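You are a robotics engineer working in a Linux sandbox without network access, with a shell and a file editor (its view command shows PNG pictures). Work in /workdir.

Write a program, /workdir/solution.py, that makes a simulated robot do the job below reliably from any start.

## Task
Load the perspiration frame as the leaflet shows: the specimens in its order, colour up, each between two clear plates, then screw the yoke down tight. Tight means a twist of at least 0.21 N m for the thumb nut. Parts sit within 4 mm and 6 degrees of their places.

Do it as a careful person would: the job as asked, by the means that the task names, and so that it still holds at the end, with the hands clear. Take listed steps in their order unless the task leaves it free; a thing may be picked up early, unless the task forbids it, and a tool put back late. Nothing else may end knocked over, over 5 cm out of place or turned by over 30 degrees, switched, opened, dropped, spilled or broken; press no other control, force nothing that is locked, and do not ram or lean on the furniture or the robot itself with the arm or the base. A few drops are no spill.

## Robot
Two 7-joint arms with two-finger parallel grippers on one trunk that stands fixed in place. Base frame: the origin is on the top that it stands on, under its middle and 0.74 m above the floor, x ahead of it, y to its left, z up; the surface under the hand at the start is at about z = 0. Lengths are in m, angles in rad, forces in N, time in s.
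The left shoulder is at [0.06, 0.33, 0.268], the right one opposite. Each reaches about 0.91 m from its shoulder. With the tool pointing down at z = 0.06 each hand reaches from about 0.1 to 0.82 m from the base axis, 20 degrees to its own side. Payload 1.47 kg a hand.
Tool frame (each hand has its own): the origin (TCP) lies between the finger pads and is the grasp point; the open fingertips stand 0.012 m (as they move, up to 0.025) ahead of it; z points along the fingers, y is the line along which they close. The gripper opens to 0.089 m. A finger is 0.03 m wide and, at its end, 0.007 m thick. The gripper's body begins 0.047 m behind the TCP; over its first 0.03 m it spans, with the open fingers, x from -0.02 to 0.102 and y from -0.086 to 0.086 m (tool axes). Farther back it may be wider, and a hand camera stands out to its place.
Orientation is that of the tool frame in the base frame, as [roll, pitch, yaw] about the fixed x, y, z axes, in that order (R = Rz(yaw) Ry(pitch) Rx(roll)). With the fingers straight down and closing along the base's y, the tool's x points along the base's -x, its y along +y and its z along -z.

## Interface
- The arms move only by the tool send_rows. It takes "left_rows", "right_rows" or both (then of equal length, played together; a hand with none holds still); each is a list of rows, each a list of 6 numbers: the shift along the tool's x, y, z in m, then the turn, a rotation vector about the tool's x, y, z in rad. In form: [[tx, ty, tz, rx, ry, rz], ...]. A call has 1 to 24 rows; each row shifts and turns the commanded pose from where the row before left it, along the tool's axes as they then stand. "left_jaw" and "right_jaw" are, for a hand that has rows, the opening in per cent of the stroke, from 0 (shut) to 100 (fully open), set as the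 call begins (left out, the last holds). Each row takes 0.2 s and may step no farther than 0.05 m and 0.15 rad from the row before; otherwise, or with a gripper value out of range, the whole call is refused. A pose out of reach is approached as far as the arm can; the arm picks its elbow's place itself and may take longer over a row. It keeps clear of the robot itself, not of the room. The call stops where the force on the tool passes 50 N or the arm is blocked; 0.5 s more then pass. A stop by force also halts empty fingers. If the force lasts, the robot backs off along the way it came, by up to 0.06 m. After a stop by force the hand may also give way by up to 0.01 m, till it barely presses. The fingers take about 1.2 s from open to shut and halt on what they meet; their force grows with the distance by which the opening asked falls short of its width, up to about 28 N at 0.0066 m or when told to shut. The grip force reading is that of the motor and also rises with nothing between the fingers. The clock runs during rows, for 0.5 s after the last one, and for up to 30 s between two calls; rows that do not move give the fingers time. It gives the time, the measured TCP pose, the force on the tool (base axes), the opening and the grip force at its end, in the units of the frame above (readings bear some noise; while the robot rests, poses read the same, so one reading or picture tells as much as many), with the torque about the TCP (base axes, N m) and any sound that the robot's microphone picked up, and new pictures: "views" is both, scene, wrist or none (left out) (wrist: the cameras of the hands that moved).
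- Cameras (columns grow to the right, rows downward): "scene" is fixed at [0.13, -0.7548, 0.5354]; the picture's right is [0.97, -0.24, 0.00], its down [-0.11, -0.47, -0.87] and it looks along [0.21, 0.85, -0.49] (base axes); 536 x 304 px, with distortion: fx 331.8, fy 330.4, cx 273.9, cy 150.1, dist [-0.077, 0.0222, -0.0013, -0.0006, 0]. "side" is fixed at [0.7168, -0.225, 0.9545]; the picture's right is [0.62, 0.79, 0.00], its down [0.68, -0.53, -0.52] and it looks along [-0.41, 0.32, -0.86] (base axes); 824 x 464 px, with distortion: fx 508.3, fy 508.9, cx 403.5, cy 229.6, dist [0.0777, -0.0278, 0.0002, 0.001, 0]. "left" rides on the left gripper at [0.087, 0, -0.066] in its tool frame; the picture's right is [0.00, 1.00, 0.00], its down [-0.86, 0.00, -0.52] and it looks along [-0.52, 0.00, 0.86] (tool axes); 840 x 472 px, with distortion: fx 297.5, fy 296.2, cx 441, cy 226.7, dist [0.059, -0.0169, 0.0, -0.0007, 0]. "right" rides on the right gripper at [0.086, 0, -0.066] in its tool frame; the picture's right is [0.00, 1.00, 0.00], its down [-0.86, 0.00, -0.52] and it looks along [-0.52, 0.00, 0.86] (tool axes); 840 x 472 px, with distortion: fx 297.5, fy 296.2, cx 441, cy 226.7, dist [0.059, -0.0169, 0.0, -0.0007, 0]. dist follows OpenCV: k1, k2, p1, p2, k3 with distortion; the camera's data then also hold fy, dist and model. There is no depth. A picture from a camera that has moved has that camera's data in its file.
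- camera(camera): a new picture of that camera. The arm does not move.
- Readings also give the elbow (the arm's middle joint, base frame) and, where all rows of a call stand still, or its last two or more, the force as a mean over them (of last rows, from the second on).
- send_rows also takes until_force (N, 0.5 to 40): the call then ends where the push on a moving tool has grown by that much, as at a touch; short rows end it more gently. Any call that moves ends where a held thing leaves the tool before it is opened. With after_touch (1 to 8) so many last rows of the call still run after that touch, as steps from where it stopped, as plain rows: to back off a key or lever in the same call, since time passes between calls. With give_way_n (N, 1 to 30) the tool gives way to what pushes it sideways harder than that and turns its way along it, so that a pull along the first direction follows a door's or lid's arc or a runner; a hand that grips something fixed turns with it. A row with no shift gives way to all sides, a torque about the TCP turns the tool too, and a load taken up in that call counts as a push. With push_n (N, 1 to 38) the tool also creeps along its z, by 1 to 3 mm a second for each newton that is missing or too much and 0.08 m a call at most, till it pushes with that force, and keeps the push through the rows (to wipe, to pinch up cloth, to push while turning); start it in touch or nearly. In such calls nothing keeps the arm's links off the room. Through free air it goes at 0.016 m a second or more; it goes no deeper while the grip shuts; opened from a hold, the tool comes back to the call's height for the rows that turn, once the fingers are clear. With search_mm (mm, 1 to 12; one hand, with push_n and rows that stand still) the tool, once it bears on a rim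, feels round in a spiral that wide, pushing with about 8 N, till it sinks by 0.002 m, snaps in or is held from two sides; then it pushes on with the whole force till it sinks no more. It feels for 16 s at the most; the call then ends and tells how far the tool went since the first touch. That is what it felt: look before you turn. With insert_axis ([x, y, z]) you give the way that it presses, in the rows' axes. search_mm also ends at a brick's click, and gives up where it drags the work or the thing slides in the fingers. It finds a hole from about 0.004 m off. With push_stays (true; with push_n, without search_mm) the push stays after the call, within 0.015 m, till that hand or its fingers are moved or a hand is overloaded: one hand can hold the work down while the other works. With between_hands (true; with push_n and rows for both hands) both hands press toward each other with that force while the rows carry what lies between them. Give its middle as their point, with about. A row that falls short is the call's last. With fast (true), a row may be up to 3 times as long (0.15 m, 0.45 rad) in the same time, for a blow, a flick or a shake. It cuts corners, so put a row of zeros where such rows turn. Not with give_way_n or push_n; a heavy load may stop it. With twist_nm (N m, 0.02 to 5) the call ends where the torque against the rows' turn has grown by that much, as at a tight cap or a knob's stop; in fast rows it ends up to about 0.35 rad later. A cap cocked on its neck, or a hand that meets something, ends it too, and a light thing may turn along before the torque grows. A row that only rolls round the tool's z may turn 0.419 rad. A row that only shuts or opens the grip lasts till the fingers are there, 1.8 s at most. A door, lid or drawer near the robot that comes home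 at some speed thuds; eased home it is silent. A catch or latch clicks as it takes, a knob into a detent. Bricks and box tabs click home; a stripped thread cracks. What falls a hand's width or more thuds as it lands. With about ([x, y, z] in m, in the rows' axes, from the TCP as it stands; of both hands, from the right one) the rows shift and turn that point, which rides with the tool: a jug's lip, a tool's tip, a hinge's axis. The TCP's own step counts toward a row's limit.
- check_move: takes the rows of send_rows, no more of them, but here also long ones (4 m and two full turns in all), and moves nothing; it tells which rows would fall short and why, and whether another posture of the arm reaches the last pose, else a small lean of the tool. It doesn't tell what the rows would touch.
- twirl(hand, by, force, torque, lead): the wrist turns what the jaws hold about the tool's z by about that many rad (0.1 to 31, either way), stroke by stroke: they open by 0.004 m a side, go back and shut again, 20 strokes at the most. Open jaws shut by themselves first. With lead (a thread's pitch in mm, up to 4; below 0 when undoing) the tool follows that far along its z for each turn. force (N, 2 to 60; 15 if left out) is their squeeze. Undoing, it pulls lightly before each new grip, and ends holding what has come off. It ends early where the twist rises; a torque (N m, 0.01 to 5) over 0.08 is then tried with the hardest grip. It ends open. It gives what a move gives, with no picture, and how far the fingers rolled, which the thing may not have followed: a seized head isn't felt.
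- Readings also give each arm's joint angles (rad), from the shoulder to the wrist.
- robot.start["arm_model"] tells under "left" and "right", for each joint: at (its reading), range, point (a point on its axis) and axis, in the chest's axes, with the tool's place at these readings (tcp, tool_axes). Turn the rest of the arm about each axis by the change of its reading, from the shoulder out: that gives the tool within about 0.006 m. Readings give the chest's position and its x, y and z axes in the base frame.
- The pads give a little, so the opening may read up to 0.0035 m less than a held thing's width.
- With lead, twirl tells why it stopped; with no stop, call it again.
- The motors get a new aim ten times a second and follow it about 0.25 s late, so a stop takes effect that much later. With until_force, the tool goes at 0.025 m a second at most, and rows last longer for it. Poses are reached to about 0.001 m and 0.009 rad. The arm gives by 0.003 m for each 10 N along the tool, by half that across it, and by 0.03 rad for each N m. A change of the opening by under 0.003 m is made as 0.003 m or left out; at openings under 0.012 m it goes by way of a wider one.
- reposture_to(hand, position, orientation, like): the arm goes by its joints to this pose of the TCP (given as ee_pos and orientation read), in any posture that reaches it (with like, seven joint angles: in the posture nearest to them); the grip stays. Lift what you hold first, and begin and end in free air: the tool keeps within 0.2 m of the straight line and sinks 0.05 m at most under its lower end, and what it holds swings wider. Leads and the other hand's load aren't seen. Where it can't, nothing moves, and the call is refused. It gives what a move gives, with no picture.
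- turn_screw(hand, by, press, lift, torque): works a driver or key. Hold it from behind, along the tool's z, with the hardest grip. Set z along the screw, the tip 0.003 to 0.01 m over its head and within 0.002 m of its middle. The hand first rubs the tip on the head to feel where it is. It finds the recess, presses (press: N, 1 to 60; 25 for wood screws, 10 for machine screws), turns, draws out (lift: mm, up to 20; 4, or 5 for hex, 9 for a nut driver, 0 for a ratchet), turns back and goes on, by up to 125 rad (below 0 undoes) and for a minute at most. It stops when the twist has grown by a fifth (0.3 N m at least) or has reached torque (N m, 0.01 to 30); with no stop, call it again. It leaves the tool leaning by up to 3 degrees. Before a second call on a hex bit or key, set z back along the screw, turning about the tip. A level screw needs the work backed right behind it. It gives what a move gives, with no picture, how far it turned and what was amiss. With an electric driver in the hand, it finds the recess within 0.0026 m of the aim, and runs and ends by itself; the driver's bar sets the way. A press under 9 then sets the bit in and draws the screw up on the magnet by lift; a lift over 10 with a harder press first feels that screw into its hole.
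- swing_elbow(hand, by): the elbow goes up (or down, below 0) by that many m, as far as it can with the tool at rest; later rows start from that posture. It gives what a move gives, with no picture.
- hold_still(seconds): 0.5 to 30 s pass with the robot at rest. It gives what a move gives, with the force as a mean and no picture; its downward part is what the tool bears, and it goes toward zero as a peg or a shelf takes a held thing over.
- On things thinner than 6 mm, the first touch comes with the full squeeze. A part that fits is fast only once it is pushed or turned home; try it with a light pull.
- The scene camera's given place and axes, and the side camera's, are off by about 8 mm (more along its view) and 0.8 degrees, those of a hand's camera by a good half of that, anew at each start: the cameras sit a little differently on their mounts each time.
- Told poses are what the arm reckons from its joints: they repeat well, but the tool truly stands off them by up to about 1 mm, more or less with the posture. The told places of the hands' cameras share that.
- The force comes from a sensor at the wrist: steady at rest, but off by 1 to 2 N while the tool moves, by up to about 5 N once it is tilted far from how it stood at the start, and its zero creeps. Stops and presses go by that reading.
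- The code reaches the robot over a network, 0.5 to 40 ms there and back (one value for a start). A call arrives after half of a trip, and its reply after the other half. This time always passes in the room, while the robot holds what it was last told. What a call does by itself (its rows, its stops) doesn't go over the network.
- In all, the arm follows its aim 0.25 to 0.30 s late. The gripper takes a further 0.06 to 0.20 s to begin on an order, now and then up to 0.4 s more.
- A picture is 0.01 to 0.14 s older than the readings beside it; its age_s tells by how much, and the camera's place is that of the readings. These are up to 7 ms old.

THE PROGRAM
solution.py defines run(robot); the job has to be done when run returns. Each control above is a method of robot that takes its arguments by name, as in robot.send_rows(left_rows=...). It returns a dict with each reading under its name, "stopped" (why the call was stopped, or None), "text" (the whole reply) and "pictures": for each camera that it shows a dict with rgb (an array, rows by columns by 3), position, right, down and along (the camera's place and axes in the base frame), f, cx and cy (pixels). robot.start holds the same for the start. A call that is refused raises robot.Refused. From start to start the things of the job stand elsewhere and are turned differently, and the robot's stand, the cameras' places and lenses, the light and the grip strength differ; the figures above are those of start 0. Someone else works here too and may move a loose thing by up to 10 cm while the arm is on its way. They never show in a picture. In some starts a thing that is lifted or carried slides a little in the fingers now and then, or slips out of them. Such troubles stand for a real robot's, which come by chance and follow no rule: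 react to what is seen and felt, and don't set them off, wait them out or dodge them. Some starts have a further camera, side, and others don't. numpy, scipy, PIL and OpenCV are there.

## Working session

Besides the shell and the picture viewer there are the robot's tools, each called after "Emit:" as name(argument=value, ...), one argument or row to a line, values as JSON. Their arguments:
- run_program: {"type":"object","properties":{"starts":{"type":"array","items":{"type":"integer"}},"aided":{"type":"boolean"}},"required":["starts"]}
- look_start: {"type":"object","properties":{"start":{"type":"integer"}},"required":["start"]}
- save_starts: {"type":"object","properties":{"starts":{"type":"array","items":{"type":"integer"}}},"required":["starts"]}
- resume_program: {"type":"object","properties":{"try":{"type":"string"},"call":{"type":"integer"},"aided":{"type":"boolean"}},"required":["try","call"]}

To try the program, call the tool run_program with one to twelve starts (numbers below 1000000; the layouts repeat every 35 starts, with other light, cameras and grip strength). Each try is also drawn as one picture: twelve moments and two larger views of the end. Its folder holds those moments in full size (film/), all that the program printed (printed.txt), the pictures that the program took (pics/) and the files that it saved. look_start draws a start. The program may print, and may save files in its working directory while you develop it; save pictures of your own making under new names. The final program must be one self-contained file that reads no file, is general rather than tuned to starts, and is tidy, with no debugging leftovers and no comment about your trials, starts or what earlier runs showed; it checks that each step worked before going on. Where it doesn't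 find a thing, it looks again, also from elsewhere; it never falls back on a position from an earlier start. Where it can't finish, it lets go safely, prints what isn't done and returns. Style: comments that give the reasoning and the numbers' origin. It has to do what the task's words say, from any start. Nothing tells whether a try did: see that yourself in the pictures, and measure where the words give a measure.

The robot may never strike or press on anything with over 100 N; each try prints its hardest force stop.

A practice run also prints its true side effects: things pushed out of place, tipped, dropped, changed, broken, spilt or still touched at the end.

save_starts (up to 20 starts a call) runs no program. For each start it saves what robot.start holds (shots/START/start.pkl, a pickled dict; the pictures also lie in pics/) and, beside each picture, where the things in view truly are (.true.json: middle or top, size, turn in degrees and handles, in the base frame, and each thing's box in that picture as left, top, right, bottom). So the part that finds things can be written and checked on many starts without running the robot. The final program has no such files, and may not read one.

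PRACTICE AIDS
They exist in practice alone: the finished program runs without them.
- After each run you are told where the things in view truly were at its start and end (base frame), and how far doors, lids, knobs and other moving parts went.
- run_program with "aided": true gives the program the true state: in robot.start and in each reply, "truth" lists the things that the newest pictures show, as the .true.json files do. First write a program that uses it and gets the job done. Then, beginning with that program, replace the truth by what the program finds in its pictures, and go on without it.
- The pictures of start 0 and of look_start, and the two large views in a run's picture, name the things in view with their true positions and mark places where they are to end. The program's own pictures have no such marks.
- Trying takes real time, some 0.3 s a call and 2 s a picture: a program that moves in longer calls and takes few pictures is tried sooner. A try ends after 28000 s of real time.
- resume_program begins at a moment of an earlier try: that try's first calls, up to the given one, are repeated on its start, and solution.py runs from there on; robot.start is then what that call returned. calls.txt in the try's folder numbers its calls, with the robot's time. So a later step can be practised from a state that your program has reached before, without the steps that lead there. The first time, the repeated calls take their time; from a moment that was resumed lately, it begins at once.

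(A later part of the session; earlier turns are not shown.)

```bash
cd /workdir && sed -n 830,1310p solution.py
```

```text
def at_level(view, point, z):
    """The point at height z that is seen in the same direction."""
    eye = view.camera[:3, 3]
    return eye + (point - eye) * (z - eye[2]) / (point[2] - eye[2])


def looks_like(view, kind, pose):
    """Whether the colours on a part's face are those of its kind."""
    xs, ys = np.linspace(-0.42, 0.42, 21) * kind.length, np.linspace(-0.35, 0.35, 9) * kind.width
    colours, free = view.patch(pose, xs, ys, kind.thickness)
    if free.mean() < 0.7:
        return False
    level = colours.mean(-1)
    grey = (np.abs(hue(colours)) < 0.1)[free].mean()
    if kind is FRAME:       # the ends stay bare when it is loaded
        return (np.abs(hue(colours[:, [0, -1]])) < 0.12).mean() > 0.7
    if kind is BACK:
        return is_cream(view, colours)[free].mean() > 0.6
    if kind in (PLATE, PRESSURE_PLATE):
        spots = [view.patch(pose, x + np.linspace(-0.004, 0.004, 3), np.linspace(-0.004, 0.004, 3),
                            BOSS_TOP - 0.004)[0] for x in (-BOSS_X, BOSS_X)]
        bosses = all(np.median(spot) < np.percentile(level[free], 75) - 0.3
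                     and np.median(np.abs(hue(spot))) < 0.1 for spot in spots)
        if kind is PRESSURE_PLATE:
            return bosses and grey > 0.7
        # Where a lamp is mirrored in it, a clear plate is white.
        teal = has_hue(colours, kind.hue, 0.06, 20) & (np.abs(hue(colours)) < 0.35)
        return not bosses and teal[free].mean() > max(0.1, 0.8 - grey)
    return has_hue(colours, kind.hue, 0.25)[free].mean() > 0.6


def on_the_top(view, part):
    """Grey all round tells a part of this job from things on the floor or the next bench."""
    xs, ys = (np.linspace(-1, 1, 15) * (size / 2 + 0.02)
              for size in (part.kind.length, part.kind.width))
    colours, free = view.patch(part.pose, xs, ys)
    free[1:-1, 1:-1] = False
    return (part.place[0] > 0.02 and free.any()
            and np.percentile(np.abs(hue(colours[free])), 35) < 0.08)


def find_nuts(view, colours, free, points):
    """Brass patches of a nut's size. Seen aslant its side shows too, which about doubles it."""
    brass = has_hue(colours, NUT.hue, 0.3, 14) & free
    brass = cv2.morphologyEx(brass.astype(np.uint8), cv2.MORPH_CLOSE, np.ones((5, 5)))
    for contour in cv2.findContours(brass, cv2.RETR_EXTERNAL, cv2.CHAIN_APPROX_NONE)[0]:
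        (column, row), sides, _ = cv2.minAreaRect(contour)
        narrow, long = (np.sort(sides) + 1) * CELL
        whole = cv2.dilate(cv2.drawContours(brass * 0, [contour], 0, 1, -1), np.ones((3, 3))) > 0
        if 0.023 < narrow < 0.04 and long < 0.058 and free[whole].all():
            x, y, _ = at_level(view, points[round(row), round(column)], NUT.thickness * 0.6)
            yield Part(NUT, flat_pose(x, y, 0, 0), narrow / long)


def find_parts(view, kinds, middle, reach):
    """The parts of these kinds that a view shows within reach of a place, the surest first."""
    steps = np.arange(-round(reach / CELL), round(reach / CELL) + 1) * CELL
    plane = flat_pose(middle[0], middle[1], FRAME.thickness, 0)
    colours, free = view.patch(plane, steps, steps)
    points = apply(plane, np.stack([*np.meshgrid(steps, steps), np.zeros(free.shape)], -1))
    found = list(find_nuts(view, colours, free, points)) if NUT in kinds else []
    boxes = [kind for kind in kinds if kind is not NUT]
    scores = outline_scores(salience(colours), free, {(k.length, k.width) for k in boxes})
    for kind in boxes:
        score, turn = scores[kind.length, kind.width]
        for cell in peaks(score, 0.55):
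            x, y, _ = at_level(view, points[cell], kind.rest + kind.thickness)
            pose = flat_pose(x, y, kind.rest, turn[cell])
            if looks_like(view, kind, pose):
                found.append(Part(kind, pose, float(score[cell])))
    return distinct([part for part in found if on_the_top(view, part)])


def distinct(parts):
    """The parts, the surest first, less those that lie where a surer one does."""
    kept = []
    for part in sorted(parts, key=lambda p: -p.score):
        if not any(other.covers(part.place, 0.004) or part.covers(other.place) for other in kept):
            kept.append(part)
    return kept


# ----------------------------------------------------------------------------------------------
# The leaflet
# ----------------------------------------------------------------------------------------------
def top_colour(views):
    """The colour of the bare top, which fills most of the room between the arms."""
    patches = [view.patch(np.eye(4), np.arange(0.1, 0.5, 0.005), np.arange(-0.35, 0.35, 0.005))
               for view in views]
    return np.median(np.vstack([colours[free] for colours, free in patches]), axis=0)


class Top:
    """Where the top is bare, by what most of the latest views of each place say."""

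    def __init__(self):
        self.step, self.corner = 0.003, np.array([-0.45, -0.85])
        self.bare = np.zeros((567, 567), np.uint8)      # a square of 1.7 m, with y down its rows
        self.rooms = np.zeros(self.bare.shape)

    def cells(self, points):
        cells = np.rint((points[..., :2] - self.corner) / self.step).astype(int)
        return tuple(cells.clip(0, len(self.bare) - 1).T[::-1])

    def update(self, views, middle, reach):
        """Map a square anew. Bare top is grey, and within 40 % of its usual brightness."""
        ends = self.cells(np.array([middle - reach, middle + reach]))
        (rows, columns), layers = (np.arange(*pair) for pair in ends), []
        for view in views:
            colours, free = view.patch(make_pose((*self.corner, 0)), self.step * columns,
                                       self.step * rows)
            odd = (np.abs(hue(colours)) > 0.1) | (np.abs(colours.mean(-1) - view.arm.shade) > 0.38)
            layers.append(np.ma.array(odd, mask=~free))
        square, votes = np.ix_(rows, columns), np.ma.stack(layers).mean(0)
        self.bare[square] = np.where(np.ma.getmaskarray(votes), self.bare[square], votes < 0.6)
        self.rooms = self.step * cv2.distanceTransform(self.bare, cv2.DIST_L2, 5)

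    def room(self, points):
        """How far the top is bare all round a place, or round each of a row of them."""
        return self.rooms[self.cells(points)]


def find_leaflet(views):
    """Its foot edge is the one line on the top that is as long as the leaflet is wide, with
    paper behind it and bare top before it and past both ends. Only what lies on the top
    looks alike from all views, so their median is searched. Returns its pose, or None."""
    cell, middle = 0.005, (0.4, 0.0)
    steps = np.arange(-170, 171) * cell
    layers = []
    for view in views:
        colours, free = view.patch(flat_pose(*middle, 0, 0), steps, steps)
        light = colours.mean(-1) - top_colour([v for v in views if v.arm is view.arm]).mean()
        layers.append(np.ma.array(np.clip(light / 0.5, 0, 1), mask=~free))
    paper = np.ma.median(np.ma.stack(layers), axis=0).filled(0.5).astype(np.float32)
    half, best = round(LEAFLET_WIDTH / 2 / cell), (0.3, None)
    for degrees in np.arange(-120, 121, 2):
        spin = cv2.getRotationMatrix2D((170, 170), degrees, 1)
        turned = cv2.warpAffine(paper, spin, paper.shape, borderValue=0.5)
        strip, spot = cv2.blur(turned, (3, 2 * half - 5)), cv2.blur(turned, (3, 5))
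        inside, ends = np.roll(strip, -2, 1), []
        for sign in (1, -1):
            ends.append(np.roll(spot, (sign * (half - 4), -2), (0, 1))
                        - np.roll(spot, (sign * (half + 4), -2), (0, 1)))
        edge = inside - np.roll(strip, 2, 1)
        score = np.minimum.reduce([edge, *ends]) * 0.3 + edge * 0.5 + sum(ends) * 0.1
        row, column = np.unravel_index(score.argmax(), score.shape)
        if score[row, column] > best[0] and min(e[row, column] for e in ends) > 0.2:
            turn = flat_pose(*middle, 0, np.radians(degrees))
            best = score[row, column], turn @ make_pose((steps[column], steps[row], 0))
    return best[1]


def leaflet_face(leaflet):
    """The printed face: x to the reader's right, y up the page."""
    upright = make_pose(matrix=[[0, 0, -1], [-1, 0, 0], [0, 1, 0]])
    return leaflet @ nudge((0, 0, 0, 0, LEAFLET_LEAN, 0)) @ upright


def hide_leaflet(view, leaflet):
    """Its drawings of parts are not to be taken for parts."""
    x, y = np.meshgrid(np.linspace(-0.5, 0.5, 13) * LEAFLET_WIDTH, np.linspace(0.01, 0.31, 9))
    grid = apply(leaflet_face(leaflet), np.stack([x, y, 0 * x], -1))
    for row, column in np.ndindex(8, 12):
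        corners = grid[row:row + 2, column:column + 2].reshape(4, 3)
        if apply(inverse(view.camera), corners)[:, 2].min() > 0.02:
            view.hide(corners)


def read_order(views, leaflet):
    """The specimens in the leaflet's order, or None if the views leave doubt. Its steps stand
    in rows of five cells of 81 x 88 mm. Steps 3, 5, 7 and 9 each show a new specimen in full
    colour over the faded stack."""
    strength = np.zeros((4, len(SPECIMENS)))
    for number, step in enumerate((3, 5, 7, 9)):
        row, column = divmod(step - 1, 5)
        xs = 0.081 * (column - 2) + np.arange(-0.032, 0.032, 0.001)
        ys = 0.235 - 0.088 * row + np.arange(-0.022, 0.022, 0.001)
        patches = [view.patch(leaflet_face(leaflet), xs, ys) for view in views]
        whole = [colours for colours, free in patches if free.mean() > 0.97]
        if not whole:
            return None
        for colours in whole:
            paper = colours[colours.mean(-1) > np.percentile(colours.mean(-1), 75)].mean(0)
            for k, kind in enumerate(SPECIMENS):
                strength[number, k] += has_hue(colours - paper, kind.hue, 0.32, 22).mean() / len(whole)
    fit = lambda order: strength[range(4), order].min()
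    best, second = sorted(itertools.permutations(range(4)), key=fit, reverse=True)[:2]
    if fit(best) < 0.02 or fit(best) < 3 * fit(second):
        return None
    return [SPECIMENS[k] for k in best]


# ----------------------------------------------------------------------------------------------
# Measuring a part to a fraction of a millimetre
# ----------------------------------------------------------------------------------------------
def circle(x, z, radius, count):
    angles = np.arange(count) * 2 * np.pi / count
    ring = np.c_[np.cos(angles), np.sin(angles), 0 * angles]
    return (x, 0, z) + radius * ring, ring


def wireframe(kind, eye):
    """Points on the edges of a part that show from eye (given in the part's axes), and the
    level direction square to the edge at each. The chamfer shows as part of a side. A side
    that faces the eye ends at its foot, which the eye can't make out on a clear plate."""
    if kind in (NUT, UPTURNED_NUT):
        drop = HUB_HEIGHT * (kind is UPTURNED_NUT)
        foot, outward = circle(0, HUB_HEIGHT - drop, kind.width / 2, 40)
        top = circle(0, kind.thickness - drop - 0.0002, kind.width / 2 - kind.chamfer, 40)[0]
        facing = ((eye - foot) * outward).sum(1) > 0
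        pieces = [(np.where(facing[:, None], foot, top), outward),
                  circle(0, kind.thickness, NUT_BORE / 2 + drop / 10, 32)]
        if drop:        # the hub's rim shows against its side
            pieces.append((circle(0, kind.thickness, HUB_WIDTH / 2, 40)[0][facing], outward[facing]))
        return tuple(np.vstack(a) for a in zip(*pieces))
    pieces = []
    for axis, sign in itertools.product((0, 1), (1, -1)):
        out, run = np.roll((kind.length / 2, kind.width / 2), -axis)
        outward, along = sign * np.eye(3)[axis], np.eye(3)[1 - axis]
        count = 44 if kind is FRAME else 24         # of a loaded frame only the corners may show
        line = out * outward + np.linspace(-1, 1, count)[:, None] * (run - 0.002) * along
        top = line + (0, 0, kind.thickness) - kind.chamfer * outward
        foot = line + (0, 0, kind.chamfer)
        sight = eye - out * outward
        spread = sight @ outward / (sight @ sight) * kind.thickness    # the side's width in rad
        if spread <= 0 or kind is PLATE:
            edges = [top]
        else:       # under four pixels apart, the two edges blur into one
            edges = [top, foot] if spread > 0.013 else [(top + foot) / 2]
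        pieces += [(edge, np.tile(outward, (len(edge), 1))) for edge in edges]
    if kind is YOKE:
        pieces += [circle(x, kind.thickness, YOKE_BORE / 2, 16) for x in (STUD_X, -STUD_X)]
    return tuple(np.vstack(a) for a in zip(*pieces))


class Edges:
    """How sharply the colour changes across a part's outline, for each point of the outline
    and each offset from it in half pixels."""

    def __init__(self, view, kind, pose, spans):
        eye = apply(inverse(pose), view.camera[:3, 3])
        points, outward = wireframe(kind, eye)
        pixels = view.project(apply(pose, points))
        along = view.project(apply(pose, points + 1e-4 * np.cross(outward, (0, 0, 1)))) - pixels
        along /= np.linalg.norm(along, axis=1, keepdims=True) + 1e-9
        across = along[:, ::-1] * (1, -1)        # outward, for a part seen from above
        # Pixels across the edge for each m or rad that the part moves by.
        rates = np.stack([((view.project(apply(pose @ nudge(step), points)) - pixels) * across)
                          .sum(1) / 1e-4 for step in 1e-4 * np.eye(6)], 1)
        self.reach = int(2 * min(70, (np.abs(rates) @ spans).max()) + 24)
        offsets = np.arange(-self.reach - 2, self.reach + 3) / 2
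        lines = pixels[:, None] + offsets[:, None] * across[:, None]
        reads = [view.read(lines + k * along[:, None]) for k in (-1.5, 0, 1.5)]
        colours = np.mean([np.exp(c) for c, _ in reads], axis=0)
        free = reads[1][1][:, 4:] & reads[1][1][:, :-4]
        fall = colours[:, :-4] - colours[:, 4:]
        self.slope = np.linalg.norm(fall, axis=-1) * free
        if kind in SPECIMENS:       # mostly where its colour ends: steel may glint beside it
            self.slope = 1.5 * np.abs(hue(fall)) * free + 0.2 * self.slope
        elif kind is PLATE:         # a side that shows is darker than the face
            self.slope *= (fall.sum(-1) > 0) | (((eye - points) * outward).sum(1) < 0)[:, None]
        # Grain makes steps of up to 4 % of the brightness; a plate's edge makes 10 to 30 %.
        step = np.maximum(self.slope / np.linalg.norm(colours[:, 2:-2], axis=-1) - 0.04, 0)
        ridge = self.slope >= cv2.dilate(self.slope, np.ones((1, 5)))
        self.ridges = (ridge * step / (step + 0.06)).astype(np.float32)
        if kind in SPECIMENS:       # its stitches make edges too, but with webbing beyond them
            webbing = has_hue(np.log(colours[:, 2:-2]), kind.hue, 0.2, 20).astype(np.float32)
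            self.ridges *= np.roll(cv2.blur(webbing, (13, 1)), -12, 1) < 0.4
        self.shown = free[:, self.reach]
        self.points, self.outward, self.pixels = points, outward, pixels
        self.across, self.rates = across, rates

    def best_change(self, spans, blur):
        """The change of pose, from a grid, that brings the most points onto edges. Returns
        the grid's steps as well."""
        steps = blur / np.percentile(np.abs(self.rates), 90, axis=0).clip(1)
        axes = [np.arange(-n, n + 1) * step for step, n in zip(steps, np.rint(spans / steps))]
        changes = np.stack(np.meshgrid(*axes), -1).reshape(-1, 6).astype(np.float32)
        spread = np.max([np.roll(self.ridges, k, 1) * (1 - (k / (2 * blur + 1)) ** 2)
                         for k in range(-2 * blur, 2 * blur + 1)], axis=0)
        spread[:, [0, -1]] = 0
        score = np.zeros(len(changes))
        for profile, rate in zip(spread, self.rates):
            score += profile.take(np.rint(2 * changes @ rate).astype(int) + self.reach, mode="clip")
        score -= 2 * ((changes / np.maximum(spans, steps)) ** 2).sum(1)     # ties go to the nearer
        return changes[score.argmax()], steps

    def offsets(self, within=2.5):
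        """The offset in pixels of the clearest edge close to each point, and its weight."""
        near = np.arange(-int(2 * within), int(2 * within) + 1)
        weighed = self.ridges[:, self.reach + near] * (1 - (near / (2 * within + 1)) ** 2)
        rows, at = np.arange(len(weighed)), self.reach + near[weighed.argmax(1)]
        before, top, after = (self.slope[rows, at + k] for k in (-1, 0, 1))
        between_cells = 0.5 * (before - after) / np.minimum(before - 2 * top + after, -1e-6)
        return (at - self.reach + between_cells.clip(-1, 1)) / 2, weighed.max(1) * self.shown


def polish(views, kind, pose, play):
    """Draw a part's outline onto the edges next to it, by least squares within the play. Returns
    the pose and the share of the outline that bears it out."""
    moved, play = np.zeros(6), np.array(play, float)
    for tolerance in (4.0, 2.5, 1.5, 1.0, 0.8):
        edges = [Edges(view, kind, pose, np.zeros(6)) for view in views]
        offsets, weights = np.hstack([e.offsets(tolerance + 1.5) for e in edges])
        weights = weights / (1 + (offsets / tolerance) ** 2) ** 2
        rates = np.vstack([e.rates for e in edges]) * play
        normal = rates.T * weights @ rates + np.eye(6)
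        change = np.linalg.solve(normal, rates.T @ (weights * offsets) - moved)
        pose, moved = pose @ nudge(change * play), moved + change
    # Both the length and the width have to be borne out, by eight points each at the least.
    hits = (np.abs(offsets) < 1.2) & (weights > 0.12)
    groups = np.vstack([e.shown[:, None] & (np.abs(e.outward[:, :2]) > 0.7) for e in edges]).T
    return pose, min(hits[group].sum() / max(8, group.sum()) for group in groups)


def measure(view, kind, pose, spans, play=(0,) * 6):
    """Fit a part's outline to a view. The pose may be off by spans (shifts and turns in the
    part's axes), which a grid is searched for, and by the smaller play."""
    spans, play = np.array(spans, float), np.maximum(spans, play)
    for blur in (3, 1):
        change, steps = Edges(view, kind, pose, spans).best_change(spans, blur)
        pose, spans = pose @ nudge(change), np.minimum(spans, 1.5 * steps)
    return polish([view], kind, pose, play)


def fit_mount(arm, views, poses):
    """The camera's place on the tool with which the frame's outline, as fitted in each view
    by itself, comes out at one level place in all of them. Returns the two places, and what
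    is left of the misfit in pixels."""
    marks = []
    for view, pose in zip(views, poses):
        edges = Edges(view, FRAME, pose, np.zeros(6))
        offsets, weights = edges.offsets()
        good = (weights > 0.3) & (np.abs(offsets) < 1.2)
        seen = edges.pixels + offsets[:, None] * edges.across
        # A fit may have the frame either way round.
        turn = flat_pose(0, 0, 0, np.pi * np.rint((heading(pose) - heading(poses[0])) / np.pi))
        marks.append((view, apply(turn, edges.points[good]), seen[good], edges.across[good]))

    def misfit(unknown):
        frame, mount = flat_pose(*unknown[6:8], 0, unknown[8]), arm.mount @ nudge(unknown[:6])
        errors = [((view.project(apply(frame, points), view.tool @ mount) - seen) * across).sum(1)
                  for view, points, seen, across in marks]
        # The mount is off by some 4 mm and 0.4 degrees. The two dozen points of a side share
        # the arm's own error of half a pixel, so against that each is worth only 2.5 pixels.
        return np.concatenate(errors + [2.5 * unknown[:6] / np.repeat((0.004, 0.007), 3)])

    guess = np.r_[np.zeros(6), poses[0][:2, 3], heading(poses[0])]
    result = least_squares(misfit, guess, x_scale=0.001)
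    return (arm.mount @ nudge(result.x[:6]), flat_pose(*result.x[6:8], 0, result.x[8]),
            np.percentile(np.abs(result.fun), 80))


# ----------------------------------------------------------------------------------------------
# Finding a part that has fallen, and may lie tilted on anything
# ----------------------------------------------------------------------------------------------
FOUND = 1.2     # of 3: a point each for the fitted outline, the edges and the colour
LIES = 2.1      # a nut on its rim gets less, since its outline doesn't fit


class Clues:
    """What a view says for and against poses of a part, as maps that are quick to read."""

    def __init__(self, view, kind, others):
        self.view, self.kind = view, kind
        colours = view.log - view.arm.cast
        strength = np.abs(hue(colours))
        if kind is PLATE:           # against it speaks only the bare top; the rest may shine through
            bare = (strength < 0.08) & (colours.mean(-1) < view.arm.shade + 0.35)
            face = np.where(has_hue(colours, kind.hue, 0.08, 20) & (strength < 0.5), 1, -0.1 - bare)
        elif kind is PRESSURE_PLATE:
            face = np.where(strength < 0.1, (colours.mean(-1) - view.arm.shade) / 0.5 - 0.4, -1)
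        elif kind is BACK:
            face = np.where(is_cream(view, colours), 1, -1)
        else:
            face = np.where(has_hue(colours, kind.hue, 0.25), 1, -1)
        ceiling = np.ones(face.shape, np.float32)
        for box in others:          # their colours are accounted for
            cv2.fillConvexPoly(ceiling, view.hull(box), 0.1)
        self.face = face.clip(-1, ceiling).astype(np.float32) * view.free
        self.dark = np.clip((view.arm.shade - colours.mean(-1)) / 0.2, -1, 1) * (strength < 0.1)
        slopes = np.stack([cv2.Sobel(view.log, -1, 1 - axis, axis, scale=0.25) for axis in (0, 1)])
        turned = [np.linalg.norm(np.tensordot((-np.sin(a), np.cos(a)), slopes, 1), axis=-1) / 3 ** 0.5
                  for a in np.arange(8) * np.pi / 8]
        free = cv2.erode(view.free, np.ones((3, 3)))
        self.sharp = [np.clip((turned[k] - 0.7 * turned[k - 4] - 0.03) / 0.08, 0, 1) * free
                      for k in range(8)]
        self.edges = None
        along = np.linspace(-0.4, 0.4, 6) * (0.4 if kind is NUT else 1)     # four short tangents
        outline = [(side, k) for side in (-0.5, 0.5) for k in along]
        outline += [(k, side) for side, k in outline]
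        inside = list(itertools.product(along, (-0.3, 0.3)))
        self.points = np.c_[np.array(outline + inside) * (kind.length, kind.width),
                            np.full(36, kind.thickness)]
        if kind is PRESSURE_PLATE:
            self.points = np.vstack([self.points, [(x, 0, BOSS_TOP) for x in (BOSS_X, -BOSS_X)]])

    def blur(self, radius):
        wide = np.ones((2 * (radius // 2) + 1,) * 2)
        self.edges = np.stack([cv2.GaussianBlur(cv2.dilate(edge, wide), (0, 0), radius / 2)
                               for edge in self.sharp])

    def score(self, places, turns):
        """Up to 1 for an outline that lies on edges of its own direction, and as much for a
        face that covers the part's colour and no other."""
        pixels = self.view.project(self.points @ turns.transpose(0, 2, 1) + places[:, None])
        column, row = np.rint(pixels).astype(int).clip(0, np.subtract(self.face.shape, 1)[::-1]).T
        runs = pixels[:, 5:24:6] - pixels[:, 0:24:6]
        direction = np.rint(np.arctan2(runs[..., 1], runs[..., 0]) * 8 / np.pi).astype(int) % 8
        sides = self.edges[direction.T.repeat(6, 0), row[:24], column[:24]].reshape(4, 6, -1).mean(1)
        sight = self.view.camera[:3, 3] - places
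        facing = (turns[:, :, 2] * sight).sum(1) / np.linalg.norm(sight, axis=1)
        face = self.face[row[24:36], column[24:36]].mean(0)
        if self.kind is PRESSURE_PLATE:
            face = (face + self.dark[row[36:], column[36:]].mean(0)) / 2
        return (0.75 * sides.mean(0) + 0.25 * sides.min(0) + face) * facing.clip(0.01) ** 0.5


def locate(views, kind, place, others, ground, hints):
    """The part within 0.15 m of a place that the views agree on best. Random poses that keep
    above the ground are scored on blurred edges, and the best of them climb on ever sharper
    ones. The hints are likely poses, which are weighed in any case."""
    if not views:
        return Part(kind, make_pose(place))
    clues = [Clues(view, kind, others) for view in views]
    dice = np.random.default_rng(0)
    underside = np.array(list(itertools.product(*np.outer((kind.length, kind.width),
                                                          (-0.5, 0, 0.5)), [0])))

    def height(places, turns):
        points = underside @ turns.transpose(0, 2, 1) + places[:, None]
        return (points[..., 2] - ground(points)).min(1)

    def score(places, turns):
        return sum(clue.score(places, turns) for clue in clues) / len(clues)

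    count = 50000
    tilts = dice.normal(size=(count, 3)) * dice.choice((0.03, 0.2, 0.5), (count, 1)) * (1, 1, 0)
    yaws = dice.uniform(0, np.pi, (count, 1)) * (0, 0, 1)
    turns = (Rotation.from_rotvec(tilts) * Rotation.from_rotvec(yaws)).as_matrix()
    places = np.c_[place[:2] + dice.uniform(-0.15, 0.15, (count, 2)), np.zeros(count)]
    places[:, 2] = 0.07 * dice.random(count) ** 3 - height(places, turns)
    for radius, keep, step in ((9, 240, 0.006), (5, 120, 0.003), (3, 60, 0.002), (1, 40, 0.001)):
        for clue in clues:
            clue.blur(radius)
        best = np.argsort(-score(places, turns))[:keep]
        places, turns = places[best], turns[best]
        for _ in range(10):
            moves = dice.normal(size=(keep, 24, 6)) * step * dice.random((keep, 24, 1))
            moves[:, 0] = 0
            spins = Rotation.from_rotvec(moves[..., 3:].reshape(-1, 3) * (45, 25, 20))
            turns = turns.repeat(24, 0) @ spins.as_matrix()
            places = (places[:, None] + moves[..., :3]).reshape(-1, 3)
            places[:, 2] += np.maximum(0, -0.002 - height(places, turns))
            best = score(places, turns).reshape(keep, 24).argmax(1) + 24 * np.arange(keep)
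            places, turns = places[best], turns[best]
    poses = list(hints)
    for k in np.argsort(-score(places, turns)):
        if all(np.linalg.norm(places[k] - p[:3, 3]) + 0.05 * np.linalg.norm(turns[k, :, 2] - p[:3, 2])
               > 0.004 for p in poses):
            poses.append(make_pose(places[k], turns[k]))
    found = []
    for pose in poses[:len(hints) + 8]:
        pose, support = polish(views, kind, pose, (.002, .002, .002, .05, .03, .03 * (kind is not NUT)))
        single = pose[None, :3, 3], pose[None, :3, :3]
        if height(*single) > -0.003:
            found.append(Part(kind, pose, support + score(*single)[0], fallen=True))
    return max(found, key=lambda part: part.score, default=Part(kind, make_pose(place)))


def on_its_rim(views, place):
    """A nut that stands on the top within 15 mm of a place, or None. Cut at the height of its
    axis, what is brass in all views is then 30 mm long and under 21 mm wide, and not round."""
    steps = np.arange(-30, 31) * 0.001
    patches = [view.patch(flat_pose(*place[:2], NUT.width / 2, 0), steps, steps) for view in views]
    brass = np.all([has_hue(colours, NUT.hue, 0.2) | ~free for colours, free in patches], axis=0)
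    if place[2] > NUT.width or not 250 < brass.sum() < 650:
        return None
    points = place[:2] + steps[np.argwhere(brass)[:, ::-1]]
```

```bash
cd /workdir && grep -nE "truth|SPY|DBG|\blog\(|open\(|pickle|imwrite|import os|import sys|trial|start [0-9]|layout|earlier run|TODO" solution.py | grep -v "np.log" ; awk 'length>104' solution.py | wc -l; grep -n "print(" solution.py; python3 -m pyflakes solution.py 2>&1 | head; cp solution.py /tmp/final_v1.py; md5sum solution.py
```

```text
0
2390:        print(f"{trouble}; looking again")
2523:                print(f"The {arm.side} hand stays where it is: {error}")
2537:        print(f"Stopped: {error}. Not done: {job.left_undone()}.")
python3.13: No module named pyflakes
b3c3aa2caff7992dcbdee517f8967faa  solution.py
```

```bash
cd /workdir && sed -n 1310,1720p solution.py
```

```text
    points = place[:2] + steps[np.argwhere(brass)[:, ::-1]]
    spread, axes = np.linalg.eigh(np.cov(points.T))
    if spread[0] > 0.5 * spread[1] or not 0.026 < 4 * np.sqrt(spread[1]) < 0.037:
        return None
    middle = flat_pose(*points.mean(0), NUT.width / 2, np.arctan2(axes[1, 0], axes[0, 0]))
    return Part(NUT, middle @ nudge((NUT.thickness / 2, 0, 0, 0, -np.pi / 2, 0)), 2 * FOUND, True)


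# ----------------------------------------------------------------------------------------------
# The job
# ----------------------------------------------------------------------------------------------
SURE = 0.55                  # this share of an outline on edges is a fit; chance gives a third
SPARE_GAP = 0.014            # leaves a finger 7 mm to the part and more to its neighbours
SQUEEZE = 0.008              # over the 6.6 mm that give the full grip
TRAIL = 0.15                 # the frame follows a stud like a trailer of this length
SNUG = 0.05                  # N m, for a nut that just bears
TIGHT = 0.27, 0.23           # a quarter more than is asked; a tenth more if the grip is weak


def nut_turns(x):
    """Headings for the hand at a stud, first those that put the camera over the frame."""
    return [turn + np.pi * (x < 0) for turn in (0, 0.5, -0.5, 1.0, -1.0, 1.5, -1.5)]


def on_edge(point, yaw, lean, gap):
    """The pose of a leaning hand that has the edge of its fingertips, the one away from the
    camera, at a point."""
    tool = hand_pose(0, 0, 0, yaw, lean)
    return shifted(tool, *(point - apply(tool, (-0.015, 0, fingertip(gap)))))


def pinch(part, turn, along=0.0, roll=0.0, pitch=0.0, lean=0.0):
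    """The tool's pose for a pinch across a part, by default square to it and at its middle.
    The fingertips come just under a thin part on its rails, and stay clear of the top and of
    what a part will be set on. A hand that leans (its camera on top) bites with the corner of
    its pads, so it reaches up to 5 mm deeper, and has the middle of that bite on the part's."""
    kind = part.kind
    tips = {PLATE: -0.0005, PRESSURE_PLATE: 0.0, YOKE: 0.001, NUT: 0.005}.get(kind, -0.001)
    tips -= abs(np.sin(roll)) * kind.width / 2 + abs(np.sin(pitch)) * 0.01 + min(lean / 60, 0.005)
    edge = (0.015 * (1 - lean / 0.8), 0, max(tips, 0.0005 - part.place[2]))
    return (part.pose @ nudge((*along * direction(turn), 0, roll, pitch, 0)) @ flat_pose(0, 0, 0, turn)
            @ on_edge(edge, 0, -lean, kind.width))


def drawn_back(tool, distance):
    return tool @ make_pose((0, 0, -distance))


def way_down(arm, tool):
    """The poses by which the hand comes to a pinch: from above, and at last along its axis."""
    near = drawn_back(tool, 0.03)
    return [arm.over(near, max(TRAVEL_Z, tool[2, 3] + 0.07)), near, tool]


class Job:
    def __init__(self, robot):
        self.robot, self.pilot = robot, Pilot(robot)
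        self.wanted = dict(KIT)     # how many of each kind are still lying about
        self.parts = []             # those of them whose place is known
        self.top = Top()
        self.first_seen = None      # the frame as it stood when the top was first mapped
        self.frame = None           # the frame's pose
        self.confirmed = False      # whether that was just checked from above
        self.moves = 0              # how often it has been slid to a roomier place
        self.plan = []              # the kinds that go into it, from the bottom up
        self.laid = []              # those that are in it
        self.shoves = 0             # how often a specimen has been slid about on the stack
        self.drawn_in = 0.0         # how far a rack has been dragged along with a part on it
        self.tries = 0              # pinches that have failed since the last good one
        self.nuts = {}              # for each stud with a nut on it, the angle screwed so far
        self.tight = False

    def level(self, count):
        """The height of the stack's first so many parts."""
        return FRAME.thickness + sum(BOSS_TOP if kind is PRESSURE_PLATE else kind.thickness
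                                     for kind in self.laid[:count])

    @property
    def stack(self):
        return self.level(len(self.laid))

    @property
    def deck(self):
        """The height of the topmost plate's face."""
        plates = [n for n, kind in enumerate(self.laid) if kind in (PLATE, PRESSURE_PLATE)]
        return self.level(plates[-1]) + self.laid[plates[-1]].thickness if plates else self.level(0)

    def load_boxes(self, frame):
        """The corners of what is in the frame."""
        boxes = [corners(PLATE.length + 0.002, PLATE.width + 0.002, FRAME.thickness, self.deck)]
        if YOKE in self.laid:
            boxes.append(corners(YOKE.length, YOKE.width + 0.002, self.stack - YOKE.thickness,
                                 self.stack))
        boxes += [corners(NUT.length, NUT.width, self.stack, STUD_TOP + NUT.thickness) + (x, 0, 0)
                  for x in self.nuts]
        return [apply(frame, box) for box in boxes]

    def ground(self, points, parts=()):
        """The height of what is known to lie under some points."""
        heights = np.zeros(points.shape[:-1])
        for part, top in [(Part(FRAME, self.frame), FRAME.thickness),
                          (Part(PLATE, self.frame), self.deck),
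                          *((part, part.place[2] + part.kind.thickness) for part in parts)]:
            heights = np.maximum(heights, top * part.covers(points, -0.001))
        return heights

    # ---- looking

    def look(self, arm):
        return View(arm, self.robot.camera(camera=arm.side)["pictures"][arm.side])

    def look_around(self, x, y):
        """Four pictures all round from each hand. Until the wall is known the elbows stay
        upright, and only the last joint turns."""
        arms = sorted(self.pilot.arms, key=lambda arm: arm.outward * arm.pose[1, 3])
        views = []
        for arm in arms:
            self.pilot.run(arm, [at_height(arm.pose, 0.38)], gap=STROKE)
            joints = arm.postures(hand_pose(x, arm.outward * y, 0.38, np.pi))[0]
            for angle in np.copysign(1, arm.joints[6]) * np.array([2.4, 0.8, -0.8, -2.4]):
                joints[6] = angle
                arm.swing_to(joints)
                views.append(self.look(arm))
        return views

    def views_of(self, arm, point, height=0.27):
        """Views of a place from three sides, each from 0.09 m off or as near to that as the
        arm gets with ease. The hand leans so that the place shows clear of the fingers."""
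        for side in heading(arm.pose) + np.array([0, 2.1, -2.1]):
            options = []
            for z, change in itertools.product((height, 0.38), (0, 0.5, -0.5)):
                radius, bearing = arm.polar(point[:2] - 0.09 * direction(side + change))
                eye = np.r_[arm.around(np.clip(radius, 0.22, 0.6), bearing), z]
                x, y = (point - eye)[:2]
                lean = np.arctan2(np.hypot(x, y), z) - 0.4
                options.append([arm.with_eye_at(eye, np.arctan2(y, x), min(lean, 0.45))])
            try:
                self.go(arm, options, STROKE)
            except NoWay:
                continue
            view = self.look(arm)
            hide_leaflet(view, self.pilot.leaflet)
            yield view

    def handiest(self, point):
        return min(self.pilot.arms, key=lambda arm: self.strain(arm, point) + 0.5 * (
            not arm.calibrated) + np.linalg.norm(arm.pose[:3, 3] - point))

    def note(self, view, middle, reach):
        """Bring the list of parts up to date with a view."""
        hide_leaflet(view, self.pilot.leaflet)
        for box in self.load_boxes(self.frame) if self.laid else []:
            view.hide(box)
        seen = find_parts(view, [kind for kind in KIT if self.wanted[kind]], middle, reach)
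        for part in seen:       # a look from far aside counts for less
            part.score -= np.hypot(*(part.place - view.camera[:3, 3])[:2])
        for part in self.parts:
            part.score -= 0.01  # and so does an older one
        self.parts = distinct(self.parts + [part for part in seen if self.frame is None
                                            or not Part(FRAME, self.frame).covers(part.place)])

    def known(self, kind):
        """The parts of a kind to choose from. What has fallen comes first, and foremost what
        has fallen on the frame."""
        parts = [part for part in self.parts if part.kind is kind]
        fallen = [part for part in parts if part.fallen]
        return ([part for part in fallen if Part(FRAME, self.frame).covers(part.place, 0.02)]
                or fallen or parts[:self.wanted[kind]])

    def hunt(self, kind, near=None):
        """Look over the top from one place after another, until a part of a kind is known."""
        places = [np.array([x, y, 0]) for x in (0.3, 0.55, 0.75) for y in (0, 0.3, -0.3, 0.6, -0.6)]
        places = [p for p in places if apply(inverse(self.pilot.leaflet), p)[0] < 0.1]
        if near is not None:
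            places = [near] + sorted(places, key=lambda p: np.linalg.norm(p - near))
        for place in places:
            if self.known(kind):
                break
            for view in itertools.islice(self.views_of(self.handiest(place), place, 0.35), 1):
                self.note(view, place, 0.4)
                if kind in SPECIMENS and not self.known(kind):
                    for back in find_parts(view, [BACK], place, 0.4)[:1]:
                        self.find_fallen(kind, back.place, [back.pose])
        if not self.known(kind):
            raise Missing(f"no {kind.name} is to be seen")

    def survey(self):
        """Find the leaflet, the frame and the parts."""
        views = []
        for x, y in ((0.40, 0.27), (0.48, 0.20), (0.34, 0.30)):
            views += self.look_around(x, y)
            for arm in self.pilot.arms:
                grey = top_colour([view for view in views if view.arm is arm])
                arm.cast, arm.shade = arm.cast + grey - grey.mean(), grey.mean()
            leaflet = find_leaflet(views)
            if leaflet is not None:
                break
        else:
            raise Missing("the leaflet is not to be seen")
        self.pilot.set_room(leaflet)
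        self.top.update(views, np.zeros(3), 1.3)
        for view in views:
            self.note(view, view.camera[:3, 3] - 0.12 * view.tool[:3, 0], 0.48)
        self.hunt(FRAME)
        self.first_seen = self.known(FRAME)[0]
        self.frame, self.wanted[FRAME] = self.first_seen.pose, 0
        self.parts = [part for part in self.parts if part.kind is not FRAME]

    def read_leaflet(self):
        """Face the page from the front, leaning so that it lies clear of the fingers. Returns the
        specimens' order."""
        leaflet, views = self.pilot.leaflet, []
        for before, aside, z, lean in ((0.06, -0.05, 0.36, 0.45), (0.0, -0.08, 0.34, 0.3),
                                       (0.06, 0.05, 0.38, 0.6), (0.12, 0.0, 0.36, 0.3)):
            options = [[leaflet @ hand_pose(-before, aside, z, turn, lean)]
                       for turn in (0, 0.3, -0.3)]
            for arm in sorted(self.pilot.arms,
                              key=lambda arm: abs(arm.polar(options[0][0][:3, 3])[0] - 0.5)):
                try:
                    self.go(arm, options)
                except NoWay:
                    continue
                views.append(self.look(arm))
                order = read_order(views, leaflet)
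                if order:
                    return order
                break
        raise Missing("the leaflet's order can't be read")

    def frames_in(self, view):
        """What may be the frame: it can have been moved by 0.1 m since it was last seen."""
        return [part.pose for part in find_parts(view, [FRAME], self.frame[:3, 3], 0.24)
                if np.linalg.norm(part.place - self.frame[:3, 3]) < 0.13]

    def calibrate(self, arm):
        """Find where the camera truly sits on the tool, from views of the frame with the hand
        turned far apart. The camera stands over the frame, so that no side of it shows."""
        for _ in range(3):
            views, poses = [], []
            bearing = arm.polar(self.frame[:3, 3])[1]
            sweep = np.copysign(1, wrap(heading(arm.pose) - bearing))
            for turn, z, lean, back in ((1.3, 0.27, -0.3, 0), (2.5, 0.21, -0.38, 0),
                                        (3.8, 0.23, -0.1, 0.07), (5.0, 0.25, -0.2, 0.03)):
                yaws = bearing + sweep * turn + np.array([0, 0.4, -0.4, 0.8, -0.8])
                eyes = [np.r_[self.frame[:2, 3] - back * direction(yaw), z] for yaw in yaws]
                try:
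                    self.go(arm, [[arm.with_eye_at(*way, lean)] for way in zip(eyes, yaws)], STROKE)
                except NoWay:
                    continue
                view = self.look(arm)
                for guess in self.frames_in(view)[:1] or [self.frame]:
                    for box in self.load_boxes(guess) if self.laid else []:
                        view.hide(box)
                    # Along its line of sight, the camera may be 20 mm from its told place.
                    sight = (view.camera - guess)[:3, 3] / view.camera[2, 3]
                    fits = [measure(view, FRAME, shifted(guess, *rise * sight),
                                    (.007, .007, .006, 0, 0, .05), (0, 0, 0, .015, .015, 0))
                            for rise in (0, 0.012, -0.012, 0.024, -0.024)]
                    pose, support = max(fits, key=lambda fit: fit[1])
                    if support > SURE:
                        views.append(view)
                        poses.append(pose)
                        self.frame = flat_pose(*pose[:2, 3], 0, heading(pose)
                                               + np.pi * (pose[:3, 0] @ self.frame[:3, 0] < 0))
            if len(views) >= 3:
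                mount, frame, misfit = fit_mount(arm, views, poses)
                if misfit < 1.2:
                    arm.mount, arm.calibrated = mount, True
                    self.set_frame(frame)
                    return
        raise Trouble(f"the {arm.side} camera can't be calibrated")

    def set_frame(self, pose):
        """The frame looks the same from both ends; its studs keep their names."""
        self.frame = pose @ flat_pose(0, 0, 0, np.pi * (pose[:3, 0] @ self.frame[:3, 0] < 0))

    def check_frame(self, *views, guess=None, reach=0.006):
        """Measure the frame anew, in the view that shows it best. Returns whether it is about
        where it is thought to be. Its height is left a little free, for the arm's own error."""
        guess = at_height(self.frame if guess is None else guess, 0)
        fits = [measure(view.without(self.load_boxes(guess)), FRAME, guess,
                        (reach, reach, 0, 0, 0, 7 * reach), (0, 0, .002, 0, 0, 0)) for view in views]
        frame, support = max(fits, key=lambda fit: fit[1], default=(guess, 0))
        sure = support > SURE + 0.1     # its load has edges that run close to its own
        if sure:
            self.set_frame(frame)
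        return sure

    def find_frame(self):
        """Look for the frame from above, with an empty hand."""
        for view in self.views_of(self.handiest(self.frame[:3, 3]), self.frame[:3, 3], 0.3):
            for guess in [self.frame] + self.frames_in(view):
                if self.check_frame(view, guess=guess, reach=0.015):
                    self.confirmed = True
                    return
        raise Trouble("the frame is not to be seen")

    def find_fallen(self, kind, place, hints=()):
        """Find a part that may lie anyhow round a place, and put it first on the list."""
        views = list(self.views_of(self.handiest(place), place))
        if len(views) > 1:
            self.top.update(views, place, 0.2)
        others = [part.box for part in self.parts if part.kind is kind]
        hints, by_frame = list(hints), np.linalg.norm((place - self.frame[:3, 3])[:2]) < 0.25
        if by_frame:
            self.check_frame(*views)
            seats = [(0, 0, self.stack)]
            if kind is NUT:
                seats = [(x, 0, STUD_TOP - LEAD_IN) for x in (STUD_X, -STUD_X) if x not in self.nuts]
            hints += [self.frame @ make_pose(seat) for seat in seats]
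        if kind is PLATE and self.laid:
            others += self.load_boxes(self.frame)
        elif kind is NUT:
            others += self.load_boxes(self.frame)[2:]
        elif kind is PRESSURE_PLATE:
            others.append(Part(FRAME, self.frame).box)
        part = locate(views, kind, place, others, self.ground, hints)
        if kind in SPECIMENS and part.score < FOUND:
            back = locate(views, BACK, place, [], self.ground, hints)
            part = Part(kind, back.pose, back.score, fallen=True, overturned=True)
        elif kind is NUT:
            if part.pose[2, 2] > np.cos(0.35):      # so small a disc shows its tilt no better
                part.pose = flat_pose(*part.place, heading(self.frame))
            part = part.score < LIES and on_its_rim(views, part.place) or part
        if kind in (PLATE, PRESSURE_PLATE) and by_frame and (
                part.score < FOUND or self.is_seated(part, 0.01)):
            # Clear on clear, or white on white, hardly shows, so that is settled by touch.
            rise = self.feel_stack()
            if abs(rise - kind.thickness) < PLATE.thickness / 2:
                part = Part(kind, hints[-1], 2 * FOUND, fallen=True)
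            else:
                part.score = 2 * FOUND * (rise > kind.thickness)
        if part.score < FOUND:
            for view in views:
                self.note(view, place, 0.35)
        else:
            self.parts.insert(0, part)
            return part
        return None

    def is_seated(self, part, within=0.003):
        """Whether a part lies in its place on top of the stack."""
        seat = self.frame @ make_pose((0, 0, self.stack))
        turn = wrap(2 * (heading(part.pose) - heading(seat))) / 2
        return (np.linalg.norm(part.place - seat[:3, 3]) < within and abs(turn) < 20 * within
                and part.pose[2, 2] > np.cos(20 * within))

    def feel_stack(self):
        """Touch the middle of the stack with shut fingers. Returns how much higher it is than
        what has been laid."""
        arm = min(self.pilot.arms, key=lambda arm: self.strain(arm, self.frame[:3, 3]))
        tools = [self.frame @ hand_pose(0, 0, self.stack + fingertip(0), turn) for turn in (0, np.pi)]
        tool = tools[self.go(arm, [[at_height(tool, TRAVEL_Z), tool] for tool in tools], 0.0)]
        arm.feel_down(shifted(tool, z=0.012), 0.004)
        arm.feel_down(shifted(tool, z=0.001), 0.001)
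        rise = (arm.pose - tool)[2, 3]
        self.lift(arm)
        return rise

    # ---- moving

    def go(self, arm, options, gap=None):
        self.pilot.park(self.pilot.other(arm))
        return self.pilot.go(arm, options, gap)

    def strain(self, arm, point):
        """How awkward a place is for an arm; 0 in its easy ring. Close to the column the elbow
        stands behind the shoulder, and the robot may turn it upright though a wall is there."""
        radius, bearing = arm.polar(point)
        crossing = self.pilot.other(arm).polar(point)[0] < 0.25
        elbow = np.r_[arm.around(0.8 * (radius - 0.43), bearing), 0.5, 0.085]
        cramped = self.pilot.room_clearance(elbow[None], elbow[None]) < -0.01
        return ((radius < NEAR) + 10 * max(0, NEAR - radius) + 100 * max(0, radius - FAR)
                + 0.4 * crossing + 3 * cramped)

    def serves(self, arm):
        """Whether an arm is fit to work at the frame. If not, it passes its parts to the other."""
        own, others = (self.strain(one, self.frame[:3, 3]) for one in (arm, self.pilot.other(arm)))
        return own < 1 or own <= others

    def go_to_turn(self, arm, ways, gap=None):
        """Take one of some ways down to a stud, where the wrist has room for a long stroke."""
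        for stroke in (2.6, 1.3):
            half, whole = (nudge((0, 0, 0, 0, 0, stroke * share)) for share in (0.5, 1))
            with contextlib.suppress(NoWay):
                return self.go(arm, [[above, low, low @ half, low @ whole, above @ whole]
                                     for above, low in ways], gap)
        return self.go(arm, ways, gap)

    def elbow_room(self, tool, gap):
        """How far the hand keeps from the frame's pins and studs, and what is on the studs."""
        balls = hand_balls(inverse(self.frame) @ tool, gap)
        rods = [((x, y, 0), (x, y, PIN_TOP), 0.004) for x in (PIN_X, -PIN_X) for y in (PIN_Y, -PIN_Y)]
        rods += [((x, 0, 0), (x, 0, STUD_TOP), NUT.width / 2 if x in self.nuts else 0.004)
                 for x in (STUD_X, -STUD_X)]
        if YOKE in self.laid:
            rods.append(((-0.07, 0, self.stack - 0.01), (0.07, 0, self.stack - 0.01), 0.012))
        return min(rod_clearance(balls, *rod) for rod in rods)

    def lift(self, arm, z=TRAVEL_Z):
        """Bring a hand up: straight out of the frame, and slowly where a part may rub on its
        posts. At the top it draws still farther off a shoulder, to have room to turn."""
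        frame, place, z = Part(FRAME, self.frame), arm.pose[:3, 3], max(z, arm.pose[2, 3])
        straight = at_height(arm.target, z if frame.covers(place) else min(z, place[2] + 0.03))
        way = [straight, arm.over(straight, z)]
        if arm.load and frame.covers(place, 0.085):
            arm.move(way, step=0.005, until_force=12)
            way = [at_height(arm.target, z)]
        self.pilot.run(arm, way + [arm.over(way[-1], z)])

    def let_go(self, arm, kind):
```

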